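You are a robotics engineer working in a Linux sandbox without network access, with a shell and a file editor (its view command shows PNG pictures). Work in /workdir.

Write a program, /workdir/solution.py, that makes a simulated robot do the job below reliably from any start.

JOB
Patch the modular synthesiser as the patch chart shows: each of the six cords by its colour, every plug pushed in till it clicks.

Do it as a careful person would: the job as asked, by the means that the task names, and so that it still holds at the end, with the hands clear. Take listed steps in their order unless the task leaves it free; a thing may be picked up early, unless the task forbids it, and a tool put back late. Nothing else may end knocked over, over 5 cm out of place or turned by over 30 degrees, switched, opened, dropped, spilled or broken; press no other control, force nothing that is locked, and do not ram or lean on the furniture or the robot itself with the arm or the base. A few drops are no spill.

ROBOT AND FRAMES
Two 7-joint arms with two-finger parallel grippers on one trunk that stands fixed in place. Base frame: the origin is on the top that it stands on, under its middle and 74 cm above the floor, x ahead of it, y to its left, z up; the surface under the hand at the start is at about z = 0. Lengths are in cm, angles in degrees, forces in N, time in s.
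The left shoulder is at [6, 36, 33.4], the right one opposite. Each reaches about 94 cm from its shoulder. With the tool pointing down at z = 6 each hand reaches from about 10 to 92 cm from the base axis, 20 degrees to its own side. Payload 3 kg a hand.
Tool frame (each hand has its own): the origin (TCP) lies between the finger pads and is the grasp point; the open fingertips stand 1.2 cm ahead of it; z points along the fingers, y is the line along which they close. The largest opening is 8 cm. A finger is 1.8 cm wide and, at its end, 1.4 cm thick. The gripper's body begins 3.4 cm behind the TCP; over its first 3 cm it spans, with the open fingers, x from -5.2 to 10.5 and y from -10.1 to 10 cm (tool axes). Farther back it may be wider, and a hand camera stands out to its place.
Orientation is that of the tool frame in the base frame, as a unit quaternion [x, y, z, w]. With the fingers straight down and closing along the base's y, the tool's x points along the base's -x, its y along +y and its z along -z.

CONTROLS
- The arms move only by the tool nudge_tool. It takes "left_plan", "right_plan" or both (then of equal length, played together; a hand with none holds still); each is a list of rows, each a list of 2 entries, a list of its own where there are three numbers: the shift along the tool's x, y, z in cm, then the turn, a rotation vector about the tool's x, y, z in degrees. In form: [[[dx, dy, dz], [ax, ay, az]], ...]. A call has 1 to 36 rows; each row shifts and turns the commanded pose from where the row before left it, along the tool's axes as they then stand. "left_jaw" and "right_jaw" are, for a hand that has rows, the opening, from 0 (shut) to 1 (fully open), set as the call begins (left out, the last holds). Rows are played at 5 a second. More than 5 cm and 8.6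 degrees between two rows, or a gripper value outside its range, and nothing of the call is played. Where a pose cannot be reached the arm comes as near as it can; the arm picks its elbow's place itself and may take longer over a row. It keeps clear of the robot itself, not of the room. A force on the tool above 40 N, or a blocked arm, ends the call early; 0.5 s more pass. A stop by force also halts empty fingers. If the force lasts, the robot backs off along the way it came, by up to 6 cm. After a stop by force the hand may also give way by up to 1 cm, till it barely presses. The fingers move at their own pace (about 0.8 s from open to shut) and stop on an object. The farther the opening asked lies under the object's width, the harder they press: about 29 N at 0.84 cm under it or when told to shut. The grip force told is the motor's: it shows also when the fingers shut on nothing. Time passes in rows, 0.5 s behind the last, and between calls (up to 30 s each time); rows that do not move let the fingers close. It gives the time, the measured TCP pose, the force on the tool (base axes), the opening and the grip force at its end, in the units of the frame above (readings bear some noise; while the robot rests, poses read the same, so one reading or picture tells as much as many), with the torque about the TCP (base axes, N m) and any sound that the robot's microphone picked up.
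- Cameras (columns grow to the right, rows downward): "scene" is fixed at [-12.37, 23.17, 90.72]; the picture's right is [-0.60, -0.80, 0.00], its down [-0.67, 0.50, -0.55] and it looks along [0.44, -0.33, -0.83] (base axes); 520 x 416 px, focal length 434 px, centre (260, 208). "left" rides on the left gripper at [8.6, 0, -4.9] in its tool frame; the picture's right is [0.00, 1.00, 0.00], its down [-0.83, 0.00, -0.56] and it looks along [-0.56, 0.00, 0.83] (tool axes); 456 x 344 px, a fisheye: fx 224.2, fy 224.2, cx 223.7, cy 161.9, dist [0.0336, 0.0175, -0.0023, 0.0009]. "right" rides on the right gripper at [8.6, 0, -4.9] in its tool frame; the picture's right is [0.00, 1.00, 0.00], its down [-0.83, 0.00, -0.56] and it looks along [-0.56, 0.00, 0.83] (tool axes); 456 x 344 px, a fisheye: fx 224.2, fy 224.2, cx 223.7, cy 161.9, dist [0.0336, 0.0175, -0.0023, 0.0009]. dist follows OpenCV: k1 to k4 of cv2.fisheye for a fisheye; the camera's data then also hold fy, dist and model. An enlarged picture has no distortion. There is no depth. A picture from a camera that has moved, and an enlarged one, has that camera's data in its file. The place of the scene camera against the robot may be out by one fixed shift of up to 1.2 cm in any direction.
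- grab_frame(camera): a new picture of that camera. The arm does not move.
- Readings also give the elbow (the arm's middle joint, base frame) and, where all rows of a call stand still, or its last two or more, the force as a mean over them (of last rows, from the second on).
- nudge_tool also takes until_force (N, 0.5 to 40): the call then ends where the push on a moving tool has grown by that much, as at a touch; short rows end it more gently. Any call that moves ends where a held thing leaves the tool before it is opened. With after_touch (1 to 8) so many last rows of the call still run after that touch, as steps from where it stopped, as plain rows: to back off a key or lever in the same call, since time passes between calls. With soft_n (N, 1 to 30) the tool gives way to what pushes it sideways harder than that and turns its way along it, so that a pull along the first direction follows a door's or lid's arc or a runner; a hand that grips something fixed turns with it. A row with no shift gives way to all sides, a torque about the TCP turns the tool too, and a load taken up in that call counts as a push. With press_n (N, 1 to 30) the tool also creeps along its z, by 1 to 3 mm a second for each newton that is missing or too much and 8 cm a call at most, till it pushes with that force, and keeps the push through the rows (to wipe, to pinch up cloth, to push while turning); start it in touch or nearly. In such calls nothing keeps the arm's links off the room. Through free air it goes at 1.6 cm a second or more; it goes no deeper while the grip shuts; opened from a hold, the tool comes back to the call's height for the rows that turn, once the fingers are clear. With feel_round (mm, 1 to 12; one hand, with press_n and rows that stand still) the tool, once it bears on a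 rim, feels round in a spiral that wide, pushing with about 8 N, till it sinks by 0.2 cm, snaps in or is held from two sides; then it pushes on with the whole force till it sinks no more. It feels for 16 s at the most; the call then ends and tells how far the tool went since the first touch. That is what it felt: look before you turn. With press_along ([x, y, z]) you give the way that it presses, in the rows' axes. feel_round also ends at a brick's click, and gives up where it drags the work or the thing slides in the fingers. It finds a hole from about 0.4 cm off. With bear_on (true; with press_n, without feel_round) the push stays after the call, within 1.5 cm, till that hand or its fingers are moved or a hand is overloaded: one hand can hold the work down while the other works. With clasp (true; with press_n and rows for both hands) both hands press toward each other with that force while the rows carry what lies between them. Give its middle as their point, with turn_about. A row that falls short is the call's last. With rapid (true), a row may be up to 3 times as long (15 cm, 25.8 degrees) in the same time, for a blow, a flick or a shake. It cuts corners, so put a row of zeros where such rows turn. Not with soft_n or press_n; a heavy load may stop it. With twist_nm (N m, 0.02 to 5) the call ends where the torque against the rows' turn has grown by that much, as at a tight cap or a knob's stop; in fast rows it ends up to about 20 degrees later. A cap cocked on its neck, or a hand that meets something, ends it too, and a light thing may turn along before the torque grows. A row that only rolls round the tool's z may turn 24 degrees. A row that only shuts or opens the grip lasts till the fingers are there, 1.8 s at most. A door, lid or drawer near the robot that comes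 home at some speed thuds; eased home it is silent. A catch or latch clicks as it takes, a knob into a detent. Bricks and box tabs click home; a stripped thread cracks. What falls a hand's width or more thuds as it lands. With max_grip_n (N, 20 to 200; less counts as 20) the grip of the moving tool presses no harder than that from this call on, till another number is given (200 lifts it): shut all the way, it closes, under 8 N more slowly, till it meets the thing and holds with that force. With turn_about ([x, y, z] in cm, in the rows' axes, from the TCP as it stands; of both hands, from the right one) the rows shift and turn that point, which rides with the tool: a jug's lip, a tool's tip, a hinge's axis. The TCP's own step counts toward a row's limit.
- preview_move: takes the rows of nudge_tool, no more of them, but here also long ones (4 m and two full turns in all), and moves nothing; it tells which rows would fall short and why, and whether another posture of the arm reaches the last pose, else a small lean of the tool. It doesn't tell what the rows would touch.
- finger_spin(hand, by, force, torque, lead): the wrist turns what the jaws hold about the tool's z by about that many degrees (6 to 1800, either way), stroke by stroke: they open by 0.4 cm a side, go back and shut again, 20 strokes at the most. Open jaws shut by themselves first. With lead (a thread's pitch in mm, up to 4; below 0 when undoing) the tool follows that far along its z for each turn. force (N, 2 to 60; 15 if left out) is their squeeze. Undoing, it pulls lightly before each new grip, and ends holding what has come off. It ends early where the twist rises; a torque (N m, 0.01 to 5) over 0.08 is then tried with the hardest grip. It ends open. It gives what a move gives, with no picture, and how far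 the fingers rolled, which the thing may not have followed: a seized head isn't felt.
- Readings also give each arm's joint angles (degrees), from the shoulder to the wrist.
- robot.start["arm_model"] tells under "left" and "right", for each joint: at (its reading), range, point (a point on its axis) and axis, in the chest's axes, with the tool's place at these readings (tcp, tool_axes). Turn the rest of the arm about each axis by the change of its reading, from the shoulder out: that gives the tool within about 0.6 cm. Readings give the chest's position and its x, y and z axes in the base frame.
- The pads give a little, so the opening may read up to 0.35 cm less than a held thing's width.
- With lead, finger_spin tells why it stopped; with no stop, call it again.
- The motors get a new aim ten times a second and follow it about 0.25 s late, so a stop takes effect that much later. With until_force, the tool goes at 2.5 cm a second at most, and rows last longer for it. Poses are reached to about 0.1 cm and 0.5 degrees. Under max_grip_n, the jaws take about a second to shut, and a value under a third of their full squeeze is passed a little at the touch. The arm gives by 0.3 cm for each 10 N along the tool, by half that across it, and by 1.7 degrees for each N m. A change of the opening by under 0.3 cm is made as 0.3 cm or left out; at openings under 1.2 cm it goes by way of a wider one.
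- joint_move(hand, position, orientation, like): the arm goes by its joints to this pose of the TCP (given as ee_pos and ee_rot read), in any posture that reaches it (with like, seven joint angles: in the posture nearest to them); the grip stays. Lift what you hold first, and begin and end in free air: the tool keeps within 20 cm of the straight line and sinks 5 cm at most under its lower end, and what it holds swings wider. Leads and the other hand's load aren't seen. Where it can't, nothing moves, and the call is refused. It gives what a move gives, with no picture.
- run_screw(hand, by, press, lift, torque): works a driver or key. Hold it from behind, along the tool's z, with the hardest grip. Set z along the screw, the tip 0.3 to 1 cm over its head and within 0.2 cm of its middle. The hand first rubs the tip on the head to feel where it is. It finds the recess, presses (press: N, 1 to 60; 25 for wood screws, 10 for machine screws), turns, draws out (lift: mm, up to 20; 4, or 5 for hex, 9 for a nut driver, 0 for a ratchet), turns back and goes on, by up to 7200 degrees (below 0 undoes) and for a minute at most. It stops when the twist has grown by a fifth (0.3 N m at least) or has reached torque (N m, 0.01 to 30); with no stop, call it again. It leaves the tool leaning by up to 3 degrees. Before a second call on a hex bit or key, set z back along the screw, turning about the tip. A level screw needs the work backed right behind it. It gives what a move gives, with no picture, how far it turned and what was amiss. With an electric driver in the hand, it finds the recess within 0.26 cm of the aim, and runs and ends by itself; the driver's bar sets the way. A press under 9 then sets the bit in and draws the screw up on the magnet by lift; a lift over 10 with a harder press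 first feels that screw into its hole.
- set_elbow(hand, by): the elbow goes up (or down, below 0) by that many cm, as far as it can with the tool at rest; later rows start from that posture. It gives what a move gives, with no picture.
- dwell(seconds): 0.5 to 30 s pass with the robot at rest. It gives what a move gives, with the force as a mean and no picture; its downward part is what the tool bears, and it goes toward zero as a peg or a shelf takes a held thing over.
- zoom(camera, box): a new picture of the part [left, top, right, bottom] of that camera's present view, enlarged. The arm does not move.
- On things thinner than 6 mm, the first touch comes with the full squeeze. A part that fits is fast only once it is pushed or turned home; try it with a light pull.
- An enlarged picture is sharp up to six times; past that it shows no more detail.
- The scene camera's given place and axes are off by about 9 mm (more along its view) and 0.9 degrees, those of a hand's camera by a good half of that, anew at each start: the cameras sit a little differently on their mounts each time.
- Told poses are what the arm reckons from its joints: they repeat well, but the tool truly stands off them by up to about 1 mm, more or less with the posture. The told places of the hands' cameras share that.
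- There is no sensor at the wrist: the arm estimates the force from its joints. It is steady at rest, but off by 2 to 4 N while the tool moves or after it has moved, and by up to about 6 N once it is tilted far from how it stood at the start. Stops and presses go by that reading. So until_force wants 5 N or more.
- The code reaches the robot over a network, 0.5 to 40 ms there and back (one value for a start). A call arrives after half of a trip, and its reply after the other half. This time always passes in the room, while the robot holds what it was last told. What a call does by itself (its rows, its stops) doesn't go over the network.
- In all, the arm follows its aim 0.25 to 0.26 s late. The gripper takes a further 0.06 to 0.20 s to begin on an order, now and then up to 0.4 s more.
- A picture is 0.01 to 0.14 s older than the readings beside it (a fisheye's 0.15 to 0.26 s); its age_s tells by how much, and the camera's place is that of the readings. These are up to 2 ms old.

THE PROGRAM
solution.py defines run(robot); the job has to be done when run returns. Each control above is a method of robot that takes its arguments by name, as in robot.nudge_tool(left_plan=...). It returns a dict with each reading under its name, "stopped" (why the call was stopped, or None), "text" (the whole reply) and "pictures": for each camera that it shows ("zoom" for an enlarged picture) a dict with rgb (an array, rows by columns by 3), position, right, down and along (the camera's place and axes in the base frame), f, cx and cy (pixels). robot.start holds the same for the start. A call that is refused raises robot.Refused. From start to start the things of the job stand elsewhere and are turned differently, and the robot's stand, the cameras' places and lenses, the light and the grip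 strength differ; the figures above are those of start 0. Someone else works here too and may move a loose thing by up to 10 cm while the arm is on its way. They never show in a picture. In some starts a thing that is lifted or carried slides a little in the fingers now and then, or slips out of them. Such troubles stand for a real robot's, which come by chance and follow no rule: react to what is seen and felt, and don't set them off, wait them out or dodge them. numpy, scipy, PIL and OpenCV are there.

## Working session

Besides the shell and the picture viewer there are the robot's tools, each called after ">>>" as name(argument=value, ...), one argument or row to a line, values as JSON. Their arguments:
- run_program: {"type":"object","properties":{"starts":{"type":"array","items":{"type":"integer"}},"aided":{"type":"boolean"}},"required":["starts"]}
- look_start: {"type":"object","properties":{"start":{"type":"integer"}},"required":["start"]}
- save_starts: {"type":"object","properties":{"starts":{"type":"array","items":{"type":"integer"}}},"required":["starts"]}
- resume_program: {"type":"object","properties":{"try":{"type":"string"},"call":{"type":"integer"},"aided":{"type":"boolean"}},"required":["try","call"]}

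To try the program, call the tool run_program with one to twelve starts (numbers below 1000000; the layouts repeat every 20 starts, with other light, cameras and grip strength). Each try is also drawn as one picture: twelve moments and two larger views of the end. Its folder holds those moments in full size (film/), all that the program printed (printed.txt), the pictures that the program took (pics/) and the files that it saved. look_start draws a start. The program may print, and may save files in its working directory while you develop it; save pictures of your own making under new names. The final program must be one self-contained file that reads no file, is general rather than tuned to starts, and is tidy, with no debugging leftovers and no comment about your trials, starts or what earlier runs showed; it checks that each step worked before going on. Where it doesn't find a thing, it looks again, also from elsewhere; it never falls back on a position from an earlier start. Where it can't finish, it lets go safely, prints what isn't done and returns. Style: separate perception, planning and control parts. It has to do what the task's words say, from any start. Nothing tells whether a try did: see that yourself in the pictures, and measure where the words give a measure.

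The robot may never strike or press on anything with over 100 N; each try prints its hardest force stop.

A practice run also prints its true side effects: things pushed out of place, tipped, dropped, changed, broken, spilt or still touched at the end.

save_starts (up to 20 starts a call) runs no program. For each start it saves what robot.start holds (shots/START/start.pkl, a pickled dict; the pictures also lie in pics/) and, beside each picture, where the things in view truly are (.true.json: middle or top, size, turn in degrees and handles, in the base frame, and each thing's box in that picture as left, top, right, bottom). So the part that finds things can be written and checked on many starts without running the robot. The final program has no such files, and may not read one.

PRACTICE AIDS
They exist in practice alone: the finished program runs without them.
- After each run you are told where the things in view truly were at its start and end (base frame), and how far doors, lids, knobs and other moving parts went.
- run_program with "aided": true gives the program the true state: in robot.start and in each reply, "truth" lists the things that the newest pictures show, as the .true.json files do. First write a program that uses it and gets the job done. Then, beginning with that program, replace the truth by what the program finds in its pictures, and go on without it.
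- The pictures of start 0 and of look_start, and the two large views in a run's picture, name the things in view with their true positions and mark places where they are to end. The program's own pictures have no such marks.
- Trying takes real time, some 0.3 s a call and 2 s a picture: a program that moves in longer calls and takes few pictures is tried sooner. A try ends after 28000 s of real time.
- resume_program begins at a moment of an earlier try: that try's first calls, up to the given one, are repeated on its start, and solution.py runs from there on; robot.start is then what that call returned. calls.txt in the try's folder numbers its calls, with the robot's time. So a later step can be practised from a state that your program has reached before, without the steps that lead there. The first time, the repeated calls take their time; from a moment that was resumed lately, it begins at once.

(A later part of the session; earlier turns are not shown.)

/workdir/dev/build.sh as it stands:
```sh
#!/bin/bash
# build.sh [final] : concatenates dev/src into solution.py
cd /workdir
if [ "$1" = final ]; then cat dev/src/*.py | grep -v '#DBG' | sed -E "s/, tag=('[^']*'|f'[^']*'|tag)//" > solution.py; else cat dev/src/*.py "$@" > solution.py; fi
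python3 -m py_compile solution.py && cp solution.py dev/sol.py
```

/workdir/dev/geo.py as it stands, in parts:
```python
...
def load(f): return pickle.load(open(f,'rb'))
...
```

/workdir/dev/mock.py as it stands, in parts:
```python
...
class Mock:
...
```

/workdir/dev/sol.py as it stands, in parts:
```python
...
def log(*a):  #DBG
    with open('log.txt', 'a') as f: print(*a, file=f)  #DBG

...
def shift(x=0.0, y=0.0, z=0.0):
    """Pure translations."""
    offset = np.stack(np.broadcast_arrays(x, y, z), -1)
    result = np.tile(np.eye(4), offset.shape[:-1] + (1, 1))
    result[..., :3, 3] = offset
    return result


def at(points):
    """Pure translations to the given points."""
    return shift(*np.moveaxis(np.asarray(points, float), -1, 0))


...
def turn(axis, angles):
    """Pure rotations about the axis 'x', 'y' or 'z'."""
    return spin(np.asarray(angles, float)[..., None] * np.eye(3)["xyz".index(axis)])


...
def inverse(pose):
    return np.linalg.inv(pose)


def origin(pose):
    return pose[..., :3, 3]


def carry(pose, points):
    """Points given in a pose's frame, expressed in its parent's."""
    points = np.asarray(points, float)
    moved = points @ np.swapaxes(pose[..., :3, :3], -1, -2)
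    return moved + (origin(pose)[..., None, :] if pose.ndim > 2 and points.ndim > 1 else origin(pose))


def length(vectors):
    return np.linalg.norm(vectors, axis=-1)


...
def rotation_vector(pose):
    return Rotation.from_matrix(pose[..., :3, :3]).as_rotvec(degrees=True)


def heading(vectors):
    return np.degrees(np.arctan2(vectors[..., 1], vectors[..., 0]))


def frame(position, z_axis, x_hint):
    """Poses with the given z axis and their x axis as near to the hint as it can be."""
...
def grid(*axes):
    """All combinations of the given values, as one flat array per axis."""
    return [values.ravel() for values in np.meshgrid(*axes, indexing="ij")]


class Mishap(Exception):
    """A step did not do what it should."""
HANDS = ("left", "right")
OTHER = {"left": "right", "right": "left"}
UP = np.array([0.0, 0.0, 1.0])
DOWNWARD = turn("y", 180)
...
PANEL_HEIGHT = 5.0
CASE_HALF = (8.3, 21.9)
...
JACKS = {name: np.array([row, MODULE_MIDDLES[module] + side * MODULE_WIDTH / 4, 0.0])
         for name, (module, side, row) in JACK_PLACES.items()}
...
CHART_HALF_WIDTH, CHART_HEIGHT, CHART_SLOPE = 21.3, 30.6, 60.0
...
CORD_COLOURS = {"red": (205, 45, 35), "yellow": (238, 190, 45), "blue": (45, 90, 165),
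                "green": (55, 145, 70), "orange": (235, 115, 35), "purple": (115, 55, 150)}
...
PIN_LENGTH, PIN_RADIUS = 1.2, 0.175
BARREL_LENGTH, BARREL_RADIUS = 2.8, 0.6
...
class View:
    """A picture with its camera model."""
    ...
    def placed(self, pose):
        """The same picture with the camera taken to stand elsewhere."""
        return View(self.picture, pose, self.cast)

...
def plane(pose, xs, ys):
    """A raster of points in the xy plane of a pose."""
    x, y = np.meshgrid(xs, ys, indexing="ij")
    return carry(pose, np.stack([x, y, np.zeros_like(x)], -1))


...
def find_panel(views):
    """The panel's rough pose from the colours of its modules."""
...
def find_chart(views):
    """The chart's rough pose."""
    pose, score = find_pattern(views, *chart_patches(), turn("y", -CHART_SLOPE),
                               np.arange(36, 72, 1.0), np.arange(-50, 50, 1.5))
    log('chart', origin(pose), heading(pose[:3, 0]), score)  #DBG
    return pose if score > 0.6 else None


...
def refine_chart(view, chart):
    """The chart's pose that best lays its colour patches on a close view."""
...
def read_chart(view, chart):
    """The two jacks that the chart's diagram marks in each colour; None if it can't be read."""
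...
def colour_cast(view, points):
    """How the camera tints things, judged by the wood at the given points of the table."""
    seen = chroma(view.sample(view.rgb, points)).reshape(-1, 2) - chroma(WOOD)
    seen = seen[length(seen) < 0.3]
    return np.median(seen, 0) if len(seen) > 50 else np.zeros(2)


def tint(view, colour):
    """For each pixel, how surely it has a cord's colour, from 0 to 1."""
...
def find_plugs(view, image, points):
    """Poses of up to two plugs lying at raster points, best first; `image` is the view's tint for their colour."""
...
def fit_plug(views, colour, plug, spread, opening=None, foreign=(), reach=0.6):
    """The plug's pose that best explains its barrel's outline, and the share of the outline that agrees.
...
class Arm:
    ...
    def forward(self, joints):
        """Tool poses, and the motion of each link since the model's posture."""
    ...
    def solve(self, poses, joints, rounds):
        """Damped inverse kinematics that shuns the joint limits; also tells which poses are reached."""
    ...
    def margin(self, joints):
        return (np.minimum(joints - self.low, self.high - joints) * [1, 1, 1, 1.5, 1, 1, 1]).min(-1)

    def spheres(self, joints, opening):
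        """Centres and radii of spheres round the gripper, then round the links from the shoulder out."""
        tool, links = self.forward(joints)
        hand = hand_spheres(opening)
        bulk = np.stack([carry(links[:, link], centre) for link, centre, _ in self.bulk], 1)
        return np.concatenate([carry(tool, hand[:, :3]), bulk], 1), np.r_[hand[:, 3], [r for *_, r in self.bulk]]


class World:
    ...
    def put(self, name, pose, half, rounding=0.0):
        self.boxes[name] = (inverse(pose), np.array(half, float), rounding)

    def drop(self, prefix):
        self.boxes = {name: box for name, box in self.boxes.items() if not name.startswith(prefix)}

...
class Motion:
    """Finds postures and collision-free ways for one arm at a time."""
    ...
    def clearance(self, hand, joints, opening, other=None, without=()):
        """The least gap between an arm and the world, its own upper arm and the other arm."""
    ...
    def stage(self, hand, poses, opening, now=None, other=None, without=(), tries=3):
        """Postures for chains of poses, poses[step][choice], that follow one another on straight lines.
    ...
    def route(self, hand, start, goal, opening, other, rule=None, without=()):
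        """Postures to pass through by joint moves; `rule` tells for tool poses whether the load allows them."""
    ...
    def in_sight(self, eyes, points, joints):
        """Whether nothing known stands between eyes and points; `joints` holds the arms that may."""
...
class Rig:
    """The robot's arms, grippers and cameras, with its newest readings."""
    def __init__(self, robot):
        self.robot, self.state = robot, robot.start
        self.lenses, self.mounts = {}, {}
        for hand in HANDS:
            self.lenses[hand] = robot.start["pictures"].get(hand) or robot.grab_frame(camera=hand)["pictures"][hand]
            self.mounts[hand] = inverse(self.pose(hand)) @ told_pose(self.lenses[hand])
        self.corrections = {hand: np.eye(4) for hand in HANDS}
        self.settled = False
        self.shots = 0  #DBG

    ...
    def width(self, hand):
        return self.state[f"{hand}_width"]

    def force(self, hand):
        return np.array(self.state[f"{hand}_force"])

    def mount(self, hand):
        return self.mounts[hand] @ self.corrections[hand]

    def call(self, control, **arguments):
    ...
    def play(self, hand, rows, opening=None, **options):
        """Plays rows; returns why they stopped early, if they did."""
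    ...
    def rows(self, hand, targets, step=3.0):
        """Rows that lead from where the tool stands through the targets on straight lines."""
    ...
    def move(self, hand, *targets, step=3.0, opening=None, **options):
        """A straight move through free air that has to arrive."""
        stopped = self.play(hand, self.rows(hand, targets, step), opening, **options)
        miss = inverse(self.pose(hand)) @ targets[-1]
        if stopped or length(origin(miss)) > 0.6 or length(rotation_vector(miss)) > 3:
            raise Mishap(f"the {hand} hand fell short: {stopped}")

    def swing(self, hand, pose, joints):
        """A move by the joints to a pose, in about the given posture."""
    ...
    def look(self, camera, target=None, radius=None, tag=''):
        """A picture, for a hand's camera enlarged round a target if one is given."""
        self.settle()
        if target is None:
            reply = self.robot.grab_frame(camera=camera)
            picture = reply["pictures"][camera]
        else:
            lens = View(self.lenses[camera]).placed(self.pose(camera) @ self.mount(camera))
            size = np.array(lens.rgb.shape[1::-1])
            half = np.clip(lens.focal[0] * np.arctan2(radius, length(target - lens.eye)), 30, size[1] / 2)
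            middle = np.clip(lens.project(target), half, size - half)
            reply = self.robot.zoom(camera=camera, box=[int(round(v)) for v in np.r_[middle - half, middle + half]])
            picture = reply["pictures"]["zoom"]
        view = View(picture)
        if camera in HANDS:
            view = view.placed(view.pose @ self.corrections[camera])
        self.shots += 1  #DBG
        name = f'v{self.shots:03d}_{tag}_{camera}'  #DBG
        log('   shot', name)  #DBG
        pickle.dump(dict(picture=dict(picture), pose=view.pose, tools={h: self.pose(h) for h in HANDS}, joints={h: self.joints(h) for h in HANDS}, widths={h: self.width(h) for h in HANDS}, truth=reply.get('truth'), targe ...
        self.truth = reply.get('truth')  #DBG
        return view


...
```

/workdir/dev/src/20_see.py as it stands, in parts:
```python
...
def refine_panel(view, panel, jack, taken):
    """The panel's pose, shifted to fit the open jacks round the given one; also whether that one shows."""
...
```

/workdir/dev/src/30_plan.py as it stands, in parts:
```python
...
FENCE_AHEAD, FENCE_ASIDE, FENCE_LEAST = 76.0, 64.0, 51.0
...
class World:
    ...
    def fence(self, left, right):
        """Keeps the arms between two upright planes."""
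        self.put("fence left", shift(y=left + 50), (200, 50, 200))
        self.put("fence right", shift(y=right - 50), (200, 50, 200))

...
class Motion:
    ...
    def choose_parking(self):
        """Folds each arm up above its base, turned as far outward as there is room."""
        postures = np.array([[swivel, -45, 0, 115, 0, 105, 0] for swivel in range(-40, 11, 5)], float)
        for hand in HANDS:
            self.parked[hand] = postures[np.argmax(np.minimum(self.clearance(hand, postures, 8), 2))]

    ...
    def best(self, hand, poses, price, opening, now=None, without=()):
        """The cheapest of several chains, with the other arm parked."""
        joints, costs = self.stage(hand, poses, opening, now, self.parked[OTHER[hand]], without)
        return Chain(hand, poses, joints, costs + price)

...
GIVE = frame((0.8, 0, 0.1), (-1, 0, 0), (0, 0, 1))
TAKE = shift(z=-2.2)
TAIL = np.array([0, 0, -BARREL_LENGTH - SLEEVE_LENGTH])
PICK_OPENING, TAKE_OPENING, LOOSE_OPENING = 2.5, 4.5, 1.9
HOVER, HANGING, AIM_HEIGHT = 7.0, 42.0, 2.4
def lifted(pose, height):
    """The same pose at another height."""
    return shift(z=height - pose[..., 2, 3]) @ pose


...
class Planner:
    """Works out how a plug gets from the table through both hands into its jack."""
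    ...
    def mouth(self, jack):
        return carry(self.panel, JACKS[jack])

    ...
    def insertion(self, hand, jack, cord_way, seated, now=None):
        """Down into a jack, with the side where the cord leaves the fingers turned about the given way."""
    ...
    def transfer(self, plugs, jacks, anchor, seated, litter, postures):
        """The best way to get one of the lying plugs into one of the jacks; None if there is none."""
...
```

```bash
cd /workdir; python3 - <<'E'
p='dev/src/40_ctrl.py'; s=open(p).read()
s=s.replace('''        self.settled = False
        self.shots''','''        self.casts = {camera: np.zeros(2) for camera in HANDS + ("scene",)}
        self.settled = False
        self.shots''')
s=s.replace("view = View(picture)\n","view = View(picture, cast=self.casts[camera])\n")
s=s.replace('''    def mount(self, hand):''','''    def heard_click(self):
        return any(sound in self.state["text"].partition("heard:")[2] for sound in ("snap", "click"))

    def mount(self, hand):''')
s=s.replace("target=target, mounts=self.mounts)","target=target, mounts=self.mounts, cast=view.cast, note=getattr(self, 'note', None))")
open(p,'w').write(s)
E
cat > dev/src/50_task.py <<'E'


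def in_tool(view, tool):
    """A view with its camera given in a tool's frame."""
    return view.placed(inverse(tool) @ view.pose)


class Job:
    """Leads the robot through the job and keeps what is known of it."""

    def __init__(self, robot):
        self.rig, self.motion = Rig(robot), Motion(robot.start)
        self.world, self.planner = self.motion.world, None
        self.panels, self.patch = {}, {}
        self.seated, self.lying, self.hints = {}, {}, {}

    # ---------------------------------------------------------------------------- getting about

    def travel(self, hand, joints, pose=None, rule=None, without=()):
        """Takes an arm to a posture by a free way."""
        rig, arm = self.rig, self.motion.arms[hand]
        way = self.motion.route(hand, rig.joints(hand), joints, rig.width(hand), rig.joints(OTHER[hand]), rule, without)
        poses = arm.forward(np.array(way))[0]
        if pose is not None:
            poses[-1] = pose
        for pose, joints in zip(poses, way):
            rig.swing(hand, pose, joints)

    def enter(self, chain, rule=None):
        self.travel(chain.hand, chain.joints[0], chain.poses[0], rule)

    def park(self, hand):
        if np.abs(self.rig.joints(hand) - self.motion.parked[hand]).max() > 15:
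            self.travel(hand, self.motion.parked[hand])

    def viewpoint(self, hand, target, distance, direction=UP, spread=15):
        rig = self.rig
        return self.motion.viewpoint(hand, rig.mount(hand), np.asarray(target, float), distance, direction, spread,
                                     rig.joints(hand), rig.joints(OTHER[hand]))

    def watch(self, target, distance, direction=UP, spread=15):
        """Brings whichever camera can do it best to look at a target, and returns its hand."""
        for _ in range(2):
            chain = min((self.viewpoint(hand, target, distance, direction, spread) for hand in HANDS),
                        key=lambda chain: chain.cost)
            if chain.cost < 6:
                break
            for hand in HANDS:
                self.park(hand)
        if np.isinf(chain.cost):
            raise Mishap("no camera can get there")
        self.enter(chain)
        return chain.hand

    # ---------------------------------------------------------------------------- the survey

    def survey(self):
        """Finds the synthesiser, the chart and the cords, and calibrates both cameras on the jacks."""
        rig, world = self.rig, self.world
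        for hand in HANDS:
            rig.move(hand, lifted(rig.pose(hand), max(HANGING, rig.pose(hand)[2, 3])), step=4.5, opening=8)
        extents = [self.motion.arms[hand].spheres(rig.joints(hand)[None], 8) for hand in HANDS]
        left, right = (max(FENCE_LEAST, (abs(centres[0, :, 1]) + radii).max() + 1) for centres, radii in extents)
        world.fence(left, -right)
        world.put("unseen things", shift(40), (25, 90, 14))
        world.put("unseen chart", shift(68), (22, 90, 31))
        panel, chart = self.find_furniture()
        middle = origin(panel)[1]
        world.drop("unseen")
        world.fence(max(FENCE_LEAST, middle + FENCE_ASIDE), min(-FENCE_LEAST, middle - FENCE_ASIDE))
        world.put("synth", panel @ shift(z=-2.5), CASE_HALF + (4.1,))
        self.put_chart(chart)
        for side in (1, -1):
            world.put(f"unseen corner {side}", panel @ shift(44, side * 61), (25, 25, 7))
        self.motion.choose_parking()
        self.planner = Planner(self.motion, panel)
        self.lying = {colour: [] for colour in CORD_COLOURS}
        for hand, side in zip(HANDS, (1, -1)):
            for x in (-16, 6):
                self.spot(hand, carry(panel, (x, side * 30, -PANEL_HEIGHT)), 17)
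        for hand in HANDS:
            self.park(OTHER[hand])
            self.calibrate(hand)
        self.planner.panel = self.panels["left"]
        self.read(chart)

    def find_furniture(self):
        rig, views, panel, chart = self.rig, [], None, None
        for x, y in ((28, 30), (34, 14), (24, 40)):
            for hand, side in zip(HANDS, (1, -1)):
                chain = self.viewpoint(hand, (x, side * y, 0), 52)
                if np.isfinite(chain.cost):
                    self.enter(chain)
            for hand in HANDS:
                views.append(rig.look(hand, tag='survey'))
                rig.casts[hand] = colour_cast(views[-1], plane(np.eye(4), np.arange(10, 55), np.arange(-45, 45)))
            panel, chart = find_panel(views), find_chart(views)
            if panel is not None and chart is not None:
                return panel, chart
        raise Mishap("the synthesiser or its chart is not to be seen")

    def put_chart(self, chart):
        self.world.put("chart", chart @ shift(CHART_HEIGHT / 2, 0, -3), (CHART_HEIGHT / 2, CHART_HALF_WIDTH, 3), 1.5)

    def calibrate(self, hand):
        """Looks at the jacks with the hand rolled and shifted, to learn how its camera really sits."""
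        rig, panel = self.rig, self.planner.panel
        for _ in range(3):
            y, yaw = self.motion.rng.uniform([-12, -90], [12, 90], (60, 2)).T
            base = panel @ shift(-3, y, 11) @ turn("z", yaw) @ DOWNWARD
            aside = at(np.where(y > 0, -14, 14)[:, None] * panel[:3, 1])
            poses = [base @ turn("z", roll) for roll in (-75, 0, 75)] + [aside @ base @ turn("z", 20)]
            chain = self.motion.best(hand, poses, 0, 8, rig.joints(hand))
            if np.isinf(chain.cost):
                continue
            self.enter(chain)
            views = []
            for pose in chain.poses:
                if views:
                    rig.move(hand, pose)
                views.append(rig.look(hand, origin(lifted(pose, PANEL_HEIGHT)), 12, tag='cal'))
            found = calibrate(views, panel)
            if found:
                rig.corrections[hand], self.panels[hand] = found
                return
        raise Mishap(f"the {hand} camera could not be calibrated")

    def read(self, chart):
        """Reads from the chart which jacks each cord joins."""
        for distance, aside in ((42, 0), (36, 0.35), (46, -0.35), (34, 0)):
            target = carry(chart, (17, 0, 0))
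            hand = self.watch(target, distance, chart[:3, 2] + 0.3 * UP + aside * chart[:3, 1])
            view = self.rig.look(hand, target, 24, tag='chart')
            found = find_chart([view])
            if found is not None:
                chart = refine_chart(view, found)[0]
                self.patch = read_chart(view, chart) or {}
                if self.patch:
                    log('patch', self.patch)  #DBG
                    return self.put_chart(chart)
        raise Mishap("the chart could not be read")

    # ---------------------------------------------------------------------------- finding plugs

    def table_points(self, middle, radius):
        """A raster of places round a point where a plug could lie."""
        span = np.arange(-radius, radius, 0.2)
        points = plane(shift(middle[0], middle[1], BARREL_RADIUS), span, span).reshape(-1, 3)
        return points[self.world.distance(points, ("table", "fence", "unseen")) > 0.5]

    def spot(self, hand, middle, radius):
        """Notes the plugs that a hand's camera sees lying round a point."""
        view, points = self.rig.look(hand, middle, radius, tag='spot'), self.table_points(middle, 1.2 * radius)
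        for colour, known in self.lying.items():
            found = find_plugs(view, tint(view, colour), points)
            found = [plug for plug in found if self.motion.in_sight(view.eye, origin(plug), {})]
            log('  spotted', colour, [(origin(p)[:2].round(1).tolist(), round(float(heading(p[:3, 2])))) for p in found]) if found else 0  #DBG
            known[:] = (found + [plug for plug in known if all(length(origin(plug) - origin(new)) > 2.5 for new in found)])[:2]

    def locate(self, colour):
        """The lying plugs of a cord; where none is known, searches the table outward from where it was last."""
        panel = self.planner.panel
        zones = carry(panel, [(x, y, -PANEL_HEIGHT) for x, y in
                              ((-16, 30), (6, 32), (-16, -30), (6, -32), (-20, 0), (-5, 48), (-5, -48), (8, 0))])
        if colour in self.hints:
            zones = np.r_[[self.hints[colour]], zones[np.argsort(length(zones - self.hints[colour]))]]
        for zone in zones:
            if self.lying[colour]:
                break
            try:
                self.spot(self.watch(zone, 40), zone, 17)
            except Mishap as mishap:
                print(f"Can't look at part of the table: {mishap}.")
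        return self.lying[colour]

    def litter(self, colour):
        """Points that the other loose cords are likely to cover."""
        line = np.linspace((0, 0, 1), (0, 0, -16), 9)
        return np.array([point for name, plugs in self.lying.items() if name != colour
                         for plug in plugs for point in carry(plug, line)])

    # ---------------------------------------------------------------------------- handling a plug

    def tether(self, hand, grip, anchor):
        """A rule for a carrying hand: the cord hangs clear, or stays slack towards its anchor."""
        tail, now = carry(grip, TAIL), self.rig.pose(hand)
        if anchor is None:
            return lambda tools: tools[:, 2, 3] > min(now[2, 3], HANGING) - 5
        most = max(25.0, length(carry(now, tail) - anchor) + 1)
        return lambda tools: (length(carry(tools, tail) - anchor) < most) & (tools[:, 2, 3] > 15)

    def pick(self, colour, chain):
        """Picks a lying plug up by the front of its barrel."""
        rig, hand = self.rig, chain.hand
        planned = chain.poses[1] @ inverse(GIVE)
        self.lying[colour], self.hints[colour] = [], origin(lifted(planned, 0))
        self.park(OTHER[hand])
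        self.enter(chain)
        middle = carry(planned, (0, 0, -BARREL_LENGTH / 2))
        view = rig.look(hand, middle, 5.5, tag='pick')
        found = find_plugs(view, tint(view, colour), self.table_points(middle, 4))
        found = [plug for plug in found if length(origin(plug) - origin(planned)) < 2.5 and plug[:3, 2] @ planned[:3, 2] > 0.9]
        if not found:
            raise Mishap("the plug is not where it was")
        plug, share = fit_plug([view], colour, found[0], (0.05, 0.5, 0.5, 8, 1.5), reach=0.4)
        plug = frame(origin(lifted(plug, BARREL_RADIUS)), plug[:3, 2] * [1, 1, 0], UP)
        log('  pick', colour, hand, origin(plug), heading(plug[:3, 2]).round(1), 'vs planned', origin(plug) - origin(planned))  #DBG
        grasp = plug @ GIVE
        rig.move(hand, shift(z=2.5) @ grasp, opening=PICK_OPENING)
        rig.move(hand, grasp, step=0.6, until_force=12)
        if abs(rig.grip(hand, 0) - 1.08) > 0.14:
            raise Mishap("the fingers did not close on the barrel")
        rig.move(hand, shift(z=2) @ grasp, step=1.0)
        rig.move(hand, *chain.poses[2:], step=2.5)

    def check_hold(self, hand):
        if abs(self.rig.width(hand) - 1.08) > 0.16:
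            raise Mishap(f"the {hand} hand has lost the barrel")

    def hand_over(self, colour, plan, anchor):
        """Passes the plug to the other hand; returns its pose in that hand's frame."""
        rig, giver, taker = self.rig, plan.offer.hand, plan.take.hand
        self.enter(plan.offer, self.tether(giver, inverse(GIVE), anchor))
        self.check_hold(giver)
        rig.grip(taker, TAKE_OPENING)
        self.enter(plan.take)
        tool = rig.pose(giver)
        middle = carry(tool @ inverse(GIVE), (0, 0, -1))
        rig.note = dict(colour=colour, holder=giver)  #DBG
        views = [in_tool(rig.look(hand, middle, 3, tag='offer'), tool) for hand in (giver, taker)]
        grip, share = fit_plug(views, colour, inverse(GIVE), (0.15, 0.02, 0.25, 0.5, 6), rig.width(giver), [1], 0.4)
        correction = tool @ grip @ inverse(plan.offer.poses[0] @ inverse(GIVE))
        log('  offered', origin(GIVE @ grip), rotation_vector(GIVE @ grip), share)  #DBG
        slide = origin(GIVE @ grip)[2]
        if share < 0.3 or abs(slide) > 0.5 or length(rotation_vector(GIVE @ grip)) > 12:
            raise Mishap("the plug sits badly in the fingers")
        line_up, take = (correction @ pose @ shift(z=-slide) for pose in plan.take.poses[1:3])
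        rig.move(taker, line_up, step=1.5)
        rig.move(taker, take, step=0.7, until_force=10)
        rig.grip(taker, 0)
        self.check_hold(taker)
        rig.grip(giver, 3)
        rig.move(giver, plan.offer.poses[1], step=1.5)
        self.check_hold(taker)
        grip = inverse(take) @ tool @ grip
        grip = frame(origin(grip), grip[:3, 2], (1, 0, 0))
        rig.note = dict(colour=colour, holder=taker)  #DBG
        views = []
        for pose in (take @ turn("z", -40), take @ turn("z", 40)):
            rig.move(taker, pose)
            views.append(in_tool(rig.look(giver, carry(pose @ grip, (0, 0, -1)), 3, tag='held'), rig.pose(taker)))
        views.append(in_tool(rig.look(taker, carry(pose @ grip, (0, 0, -1)), 3, tag='held'), rig.pose(taker)))
        grip, share = fit_plug(views, colour, grip, (0.2, 0.03, 0.25, 0.7, 6), rig.width(taker), [0, 1], 0.4)
        log('  held', origin(grip), rotation_vector(grip), share)  #DBG
        if share < 0.3:
            raise Mishap("the plug does not show in the fingers")
        rig.move(taker, take)
        self.park(giver)
        return grip

    def lay_cord(self, colour, plan):
        """Lowers the free plug onto the table and draws the cord from there to the jack."""
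        rig, chain = self.rig, plan.laying
        self.enter(chain, self.tether(chain.hand, inverse(TAKE), None))
        rig.call("dwell", seconds=3)
        self.hints[colour] = origin(lifted(plan.landing, 0))
        rig.move(chain.hand, *chain.poses[1:], step=1.5)

    def insert(self, colour, hand, jack, grip, planned):
        """Puts the held plug into the jack and pushes it home; `planned` is about the tool's pose then."""
        rig, panel = self.rig, self.panels[hand]
        facing = planned[:3, 0]

        def home(panel):
            return frame(carry(panel, JACKS[jack]), -UP, facing) @ inverse(grip)

        rig.move(hand, shift(z=6) @ home(panel), step=2.5)
        rig.move(hand, shift(z=AIM_HEIGHT) @ home(panel), step=1.2, until_force=8)
        self.check_hold(hand)
        rig.note = dict(colour=colour, holder=hand, grip=grip, panel=panel, jack=jack, seated=dict(self.seated))  #DBG
        view = rig.look(hand, carry(panel, JACKS[jack]) + 1.5 * UP, 5.5, tag='aim')
        panel, shows = refine_panel(view, panel, jack, self.seated)
        again, share = fit_plug([in_tool(view, rig.pose(hand))], colour, grip, (0.1, 0.03, 0.1, 0.7, 2), rig.width(hand), (), 0.25)
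        log('  aim', jack, shows, origin(again) - origin(grip), rotation_vector(again) - rotation_vector(grip), share)  #DBG
        seat = self.find_hole(hand, home(panel))
        clicked = self.push(hand, seat)
        self.release(hand, seat)
        if not clicked:
            clicked = self.push_by_shoulder(hand, frame(carry(panel, JACKS[jack]), -UP, facing))
        log('  RESULT', colour, jack, hand, clicked)  #DBG
        rig.move(hand, lifted(seat, 20))
        self.seated[jack] = colour
        self.world.put(f"plug {jack}", at(self.planner.mouth(jack) + 1.9 * UP), (0, 0, 1.6), BARREL_RADIUS)

    def find_hole(self, hand, seat):
        """Pecks round the aim until the pin sinks in; returns the seat that goes with that place."""
        rig = self.rig
        for x, y in PECKS:
            tried = seat @ shift(x, y)
            rig.move(hand, shift(z=PIN_LENGTH + 0.3) @ tried, step=0.5)
            stopped = rig.play(hand, rig.rows(hand, [shift(z=PIN_LENGTH - 0.6) @ tried], 0.07), until_force=7)
            height = rig.pose(hand)[2, 3] - seat[2, 3]
            log('  peck', x, y, round(height, 2), rig.force(hand), stopped)  #DBG
            if height < PIN_LENGTH - 0.3:
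                return tried
            rig.move(hand, shift(z=PIN_LENGTH + 0.3) @ tried, step=0.5)
        raise Mishap("the pin does not find the hole")

    def push(self, hand, seat):
        """Pushes along the jack, rocking a little once it gets hard, until the plug clicks."""
        rig = self.rig
        for depth, sway in ((0.3, 0), (0.55, 0.1), (0.8, 0.18)):
            deep = shift(z=-depth) @ seat
            rocking = [deep @ shift(sway * x, sway * y) for x, y in ((1, 0), (-1, 0), (0, 1), (0, -1), (0, 0)) if sway]
            stopped = rig.play(hand, rig.rows(hand, [deep] + rocking, 0.12))
            log('  push', depth, round(rig.pose(hand)[2, 3] - seat[2, 3], 2), rig.force(hand), rig.heard_click())  #DBG
            if rig.heard_click() or stopped:
                break
        return rig.heard_click()

    def release(self, hand, seat):
        rig = self.rig
        rig.play(hand, rig.rows(hand, [lifted(seat, rig.pose(hand)[2, 3] - 0.1)], 0.3))
        rig.grip(hand, LOOSE_OPENING)

    def push_by_shoulder(self, hand, plug):
        """Takes the sleeve, so that the fingertips bear on the barrel's back and can't slide, and pushes."""
        rig, seat = self.rig, plug @ shift(z=-BARREL_LENGTH - FINGERTIP)
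        rig.move(hand, shift(z=0.95) @ seat, step=1.0)
        clicked = rig.grip(hand, 0) < 0.8 and self.push(hand, seat)
        self.release(hand, seat)
        return clicked

    # ---------------------------------------------------------------------------- the job

    def plug_in(self, colour):
        """Gets one more plug of a cord into its jack."""
        rig = self.rig
        jacks = [jack for jack in self.patch[colour] if jack not in self.seated]
        anchor = next((self.planner.anchor(jack) for jack in self.patch[colour] if jack in self.seated), None)
        plugs = self.locate(colour)
        if not plugs:
            raise Mishap("no plug of it is to be seen")
        plan = self.planner.transfer(plugs, jacks, anchor, self.seated, self.litter(colour),
                                     {hand: rig.joints(hand) for hand in HANDS})
        if plan is None:
            raise Mishap("no hand can take its plug")
        log('PLAN', colour, round(plan.cost, 1), plan.pick.hand, plan.jack, rig.state['time_s'])  #DBG
        self.pick(colour, plan.pick)
        grip = self.hand_over(colour, plan, anchor)
        taker = plan.take.hand
        if anchor is None:
            self.lay_cord(colour, plan)
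        else:
            self.enter(plan.insertion, self.tether(taker, grip, anchor))
        self.insert(colour, taker, plan.jack, grip, plan.insertion.poses[-1])

    def order(self):
        """The cords from the back row to the front, so that no loop falls over an open jack."""
        def key(colour):
            places = np.array([JACKS[jack] for jack in self.patch[colour]])
            return -places[:, 0].sum(), np.ptp(places[:, 1])
        return sorted(self.patch, key=key)


PECKS = ((0, 0), (0.18, 0), (-0.18, 0), (0, 0.18), (0, -0.18), (0.34, 0), (-0.34, 0),
         (0.2, 0.2), (-0.2, 0.2), (-0.2, -0.2), (0.2, -0.2))
FINGERTIP = 1.2


def run(robot):
    job = Job(robot)
    t0 = time.time()  #DBG
    try:
        job.survey()
        for colour in job.order()[:3]:
            job.plug_in(colour)
            job.plug_in(colour)
            log('real', time.time() - t0)  #DBG
    except Mishap as mishap:
        print(mishap)
        log('MISHAP', mishap)  #DBG
E
cat > dev/t2.py <<'E'
import sys;sys.path.insert(0,'/workdir/dev')
import sol,mock,time,json,glob,pickle,numpy as np,traceback
from sol import *
VERB=int(sys.argv[1])
def lg(*a):
    s=' '.join(map(str,a))
    if VERB>1 and not s.startswith('   shot') or VERB==1 and not s.startswith(('   t=','   shot','  p','  h','  o','  aim','   holes')) or s.startswith('MISHAP'): print(s)
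sol.log=lg
L=pickle.load(open('/workdir/dev/layouts.pkl','rb'))
def truth(n):
    P={c:[] for c in CORD_COLOURS}; panel=L[n][0]
    for f in glob.glob(f'/workdir/shots/{n}/pics/*.true.json'):
        t=json.load(open(f)); T=t['things'] if isinstance(t,dict) else t
        for x in T:
            if x['name'].endswith('patch plug'):
                c=x['name'].split()[0]; p=np.array(x['centre']); a=np.radians(x['yaw']+90); d=np.array([np.cos(a),np.sin(a),0])
                if d@(origin(panel)-p)*0+d[1]*(origin(panel)[1]-p[1])<0: d=-d
                q=frame(p+1.4*d,d,UP)
                if all(length(origin(q)-origin(o))>1 for o in P[c]): P[c].append(q)
    return P
PATCH={'red':['KEYS PITCH','OSCILLATOR PITCH'],'yellow':['KEYS GATE','ENVELOPE GATE'],'blue':['OSCILLATOR TRIANGLE','FILTER INPUT'],'green':['WOBBLE SINE','FILTER SWEEP'],'orange':['FILTER OUT','AMPLIFIER INPUT'],'purple':['ENVELOPE OUT','AMPLIFIER LEVEL']}
for n in map(int,sys.argv[2:]):
    panel,chart=L[n]; P=truth(n); R=mock.Mock(sol,n); cur={}
    for c,(x,y) in dict(red=(-18,27),yellow=(-5,28),blue=(9,29),green=(-16,-27),orange=(-6,-28),purple=(7,-27)).items():
        if not P[c]: P[c]=[frame(carry(panel,(x+d,y,-4.4)),(0,-np.sign(y),0),UP) for d in (-2,2)]
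    sol.find_panel=lambda v:panel; sol.find_chart=lambda v:chart; sol.calibrate=lambda v,p:(np.eye(4),p)
    sol.refine_chart=lambda v,c:(c,1); sol.read_chart=lambda v,c:PATCH; sol.tint=lambda v,c:c
    sol.find_plugs=lambda v,c,pts:[p for p in P[c] if len(pts) and length(pts-origin(p)).min()<1.5]
    sol.fit_plug=lambda v,c,p,*a,**k:(p,1.); sol.refine_panel=lambda v,p,j,t:(p,True)
    sol.Rig.heard_click=lambda s:True; sol.pickle=type('x',(),dict(dump=staticmethod(lambda *a:0)))
    job=Job(R); lay=Job.lay_cord
    def lay2(colour,plan): lay(job,colour,plan); P[colour][:]=[plan.landing]
    job.lay_cord=lay2; tr=Planner.transfer; costs=[]
    t=time.time()
    try:
        job.survey()
        def tr2(*a):
            r=tr(job.planner,*a); costs.append(f'{r.pick.hand[0]}{r.cost:.0f}' if r else '-'); return r
        job.planner.transfer=tr2
        for c in job.order():
            try: job.plug_in(c); job.plug_in(c)
            except Mishap as e:
                costs.append(f'[{c}: {e}]'); 
                for h in HANDS: R.q[h]=job.motion.parked[h].copy()
                job.rig.call('dwell',seconds=1)
            job.lying.pop(c)
    except Mishap as e: print('survey',e)
    print(n,origin(panel)[1].round(),' '.join(costs),'sim',round(R.t),'cpu',round(time.time()-t),flush=True)
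E
dev/build.sh && cd tmp/m && python3 ../../dev/t2.py 1 0 2>&1 | tail -70
```

```text
  spotted red [([13.9, 5.9], -73), ([17.7, 7.1], -73)]
  spotted yellow [([26.6, 11.8], -89), ([30.6, 11.8], -89)]
  spotted red [([13.9, 5.9], -73), ([17.7, 7.1], -73)]
  spotted yellow [([26.6, 11.8], -89), ([30.6, 11.8], -89)]
  spotted blue [([42.5, 12.9], -81), ([46.4, 13.5], -81)]
  spotted green [([18.3, -43.0], 82)]
  spotted orange [([23.8, -45.8], 92), ([27.8, -45.7], 92)]
  spotted green [([18.3, -43.0], 82)]
  spotted orange [([23.8, -45.8], 92), ([27.8, -45.7], 92)]
  spotted purple [([40.6, -42.4], 62), ([44.1, -44.2], 62)]
survey the right camera could not be calibrated
0 -16.0  sim 23 cpu 0
```

```bash
cd /workdir/tmp/m; cat > ../../dev/t8.py <<'E'
import sys;sys.path.insert(0,'/workdir/dev')
from sol import *
L=pickle.load(open('/workdir/dev/layouts.pkl','rb'))
st=pickle.load(open('/workdir/shots/0/start.pkl','rb')); m=Motion(st); panel,chart=L[0]
m.world.fence(51,-80); m.choose_parking(); print(m.parked)
for h in HANDS: print(m.clearance(h,m.parked[h][None],8))
m.world.put("synth", panel @ shift(z=-2.5), CASE_HALF + (4.1,))
for hand in HANDS:
  y,yaw=grid(np.arange(-12,13,6.),np.arange(-180,180,30.))
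  for r in (60,75):
    base = panel @ shift(-3, y, 11) @ turn("z", yaw) @ DOWNWARD
    aside = at(np.where(y > 0, -14, 14)[:, None] * panel[:3, 1])
    c=m.stage(hand,[base @ turn("z", roll) for roll in (-r, 0, r)],8,None,m.parked[OTHER[hand]])[1]; print(hand,r); print(c.reshape(5,-1).round(0))
E
python3 ../../dev/t8.py
```

```text
{'left': array([  0., -45.,   0., 115.,   0., 105.,   0.]), 'right': array([-40., -45.,   0., 115.,   0., 105.,   0.])}
[4.18]
[12.68]
left 60
[[ 0.  0.  0.  0.  0.  0. inf inf inf inf  1.  0.]
 [ 0.  0.  0.  0.  0.  0. inf inf inf inf inf  0.]
 [ 0.  0.  0.  0.  0.  0. inf inf inf inf inf  0.]
 [ 0.  0.  0.  0.  0.  0. inf inf inf inf inf  1.]
 [ 0.  0.  0.  0.  0.  0. inf inf inf inf inf inf]]
left 75
[[ 0.  0.  0.  0.  0. inf inf inf inf inf inf  0.]
 [ 0.  0.  0.  0.  0. inf inf inf inf inf inf  1.]
 [ 0.  0.  0.  0.  0.  1. inf inf inf inf inf  1.]
 [ 0.  0.  0.  0.  0.  0. inf inf inf inf inf inf]
 [ 0.  0.  0.  0.  0.  1. inf inf inf inf inf inf]]
right 60
[[inf inf inf inf inf inf inf inf inf inf inf inf]
 [inf inf inf inf inf inf inf inf inf inf inf inf]
 [inf  5. inf inf inf inf inf inf inf inf inf inf]
 [ 2.  2. inf inf inf inf  2.  2.  2.  2.  2.  2.]
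 [ 0.  1. inf inf inf inf  1.  0.  0.  0.  0.  0.]]
right 75
[[inf inf inf inf inf inf inf inf inf inf inf inf]
 [inf inf inf inf inf inf inf inf inf inf inf inf]
 [inf inf inf inf inf inf inf inf inf inf inf inf]
 [ 2. inf inf inf inf inf  2.  2.  2.  2.  2.  2.]
 [ 0. inf inf inf inf inf inf  0.  0.  0.  0.  0.]]
```

```bash
cd /workdir/tmp/m; cat > ../../dev/t8.py <<'E'
import sys;sys.path.insert(0,'/workdir/dev')
from sol import *
st=pickle.load(open('/workdir/shots/0/start.pkl','rb')); m=Motion(st)
m.world.fence(80,-80); m.choose_parking()
arm=m.arms['right']; rng=np.random.default_rng(0)
print(arm.points, arm.axes, origin(arm.tool), arm.rest)
for z in (1.4,7.2,16):
  for r in (12,16,20,23,26,29,32):
    T=(shift(6+r,-36,z)@DOWNWARD)
    q0=rng.uniform(arm.low+10,arm.high-10,(1500,7)); q,ok=arm.solve(np.repeat(T[None],1500,0),q0,40); q=q[ok]
    if not len(q): print(z,r,'none'); continue
    mg=arm.margin(q); cl=m.clearance('right',q,2.5,None,('table',)); sc=np.minimum(mg/5,cl); 
    k=sc.argmax(); a=np.where((mg>7)&(cl>0),abs(q[:,2])+abs(q[:,4]),999).argmin()
    print(z,r,len(q),'best',q[k].round(),mg[k].round(),cl[k].round(1),'| plain',q[a].round(),mg[a].round(),cl[a].round(1))
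E
python3 ../../dev/t8.py
```

```text
[[  5.99 -35.98  33.39]
 [  5.99 -35.98  33.39]
 [ -0.18 -34.69  64.36]
 [  7.75 -36.28  66.  ]
 [ 41.37 -43.09  46.88]
 [ 41.37 -43.09  46.88]
 [ 50.   -44.84  36.19]] [[ 0.    0.    1.  ]
 [ 0.21  0.98  0.  ]
 [-0.2   0.04  0.98]
 [ 0.2   0.98 -0.  ]
 [ 0.74 -0.15 -0.66]
 [ 0.2   0.98  0.  ]
 [ 0.    0.   -1.  ]] [ 50.01 -44.84  26.19] [-11.85 -11.5    0.46 142.76   0.13  48.71 -11.5 ]
1.4 12 63 best [  51.   18.  -22.  174.  148.   13. -119.] 0.0 -8.0 | plain [  49.   18.  -21.  174.  149.   12. -121.] 0.0 -8.0
1.4 16 177 best [ 80.  24. -43. 174. 126.  20. -88.] 0.0 -4.0 | plain [  33.   18.  -12.  168.  145.    6. -123.] 9.0 -4.1
1.4 20 481 best [  71.  -49. -119.  174. -114.   47.   64.] 0.0 -0.0 | plain [  75.  -44. -120.  173. -114.   41.   67.] 1.0 -0.1
1.4 23 810 best [ -26.   19.    5.  162. -118.    2.   97.] 18.0 2.9 | plain [  19.   19.   -0.  161.  122.    0. -103.] 20.0 2.9
1.4 26 872 best [   0.   22.   15.  156.  117.   -6. -102.] 27.0 5.9 | plain [-22.  21.  35. 169.  61. -14. -48.] 7.0 4.7
1.4 29 913 best [-51.  23.  30. 160. -90.  11.  68.] 21.0 8.9 | plain [  4.  18. -12. 169. -29.  -7.  22.] 7.0 4.6
1.4 32 920 best [-75.  36.  53. 156. -90.  28.  63.] 26.0 11.9 | plain [ -0.  18.   0. 166.  -0.  -4.  -0.] 12.0 6.7
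7.2 12 none
7.2 16 50 best [ 108.   -8.  -86.  174.  129.  -10. -108.] 0.0 -2.5 | plain [ -50.    5.   63.  169.  152.  -10. -139.] 7.0 -2.6
7.2 20 95 best [  59.   14.  -78.  168. -121.  -16.  104.] 8.0 1.4 | plain [ -33.    9.   44.  162.  152.  -13. -142.] 12.0 1.4
7.2 23 131 best [ -34.   13.   45.  158.  146.  -16. -137.] 17.0 4.3 | plain [  56.   19.  -71.  163. -119.  -21.  106.] 12.0 4.3
7.2 26 671 best [ -33.   16.   42.  152.  145.  -19. -138.] 14.0 7.0 | plain [  54.   24.  -68.  158. -118.  -26.  108.] 7.0 7.0
7.2 29 688 best [-109.   57.   81.  166.  -90.   56.   55.] 11.0 3.4 | plain [ 99.  18. -80. 169.  66.  19. -45.] 8.0 6.0
7.2 32 935 best [  77.  -56. -101.  161.  -88.   55.   55.] 19.0 3.8 | plain [-33.   3.  31. 169.  -9.   9.   6.] 7.0 5.7
16 12 none
16 16 21 best [  51.  -24.  -38.  170.  152.  -33. -140.] 0.0 -2.6 | plain [  51.  -24.  -38.  170.  152.  -33. -140.] 0.0 -2.6
16 20 11 best [ 129.   15. -137.  162. -160.  -31. -207.] 2.0 1.4 | plain [ 129.   15. -137.  162. -160.  -31. -207.] 2.0 1.4
16 23 19 best [  63.  -11.  -57.  156.  162.  -32. -157.] 1.0 4.4 | plain [ 114.   12. -121.  156. -160.  -32. -205.] 1.0 4.4
16 26 328 best [ 55. -81. -78. 174. -77.  82.  48.] 1.0 1.4 | plain [ 126.   78. -103.  174.   76.   80.  -48.] 0.0 -10.4
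16 29 589 best [ 61. -73. -79. 168. -76.  76.  49.] 8.0 1.7 | plain [ 57. -61. -74. 169. -69.  64.  46.] 7.0 5.5
16 32 777 best [ 66. -65. -79. 164. -72.  69.  48.] 16.0 3.2 | plain [ 28. -23. -34. 169. -24.  32.  16.] 7.0 5.7
```

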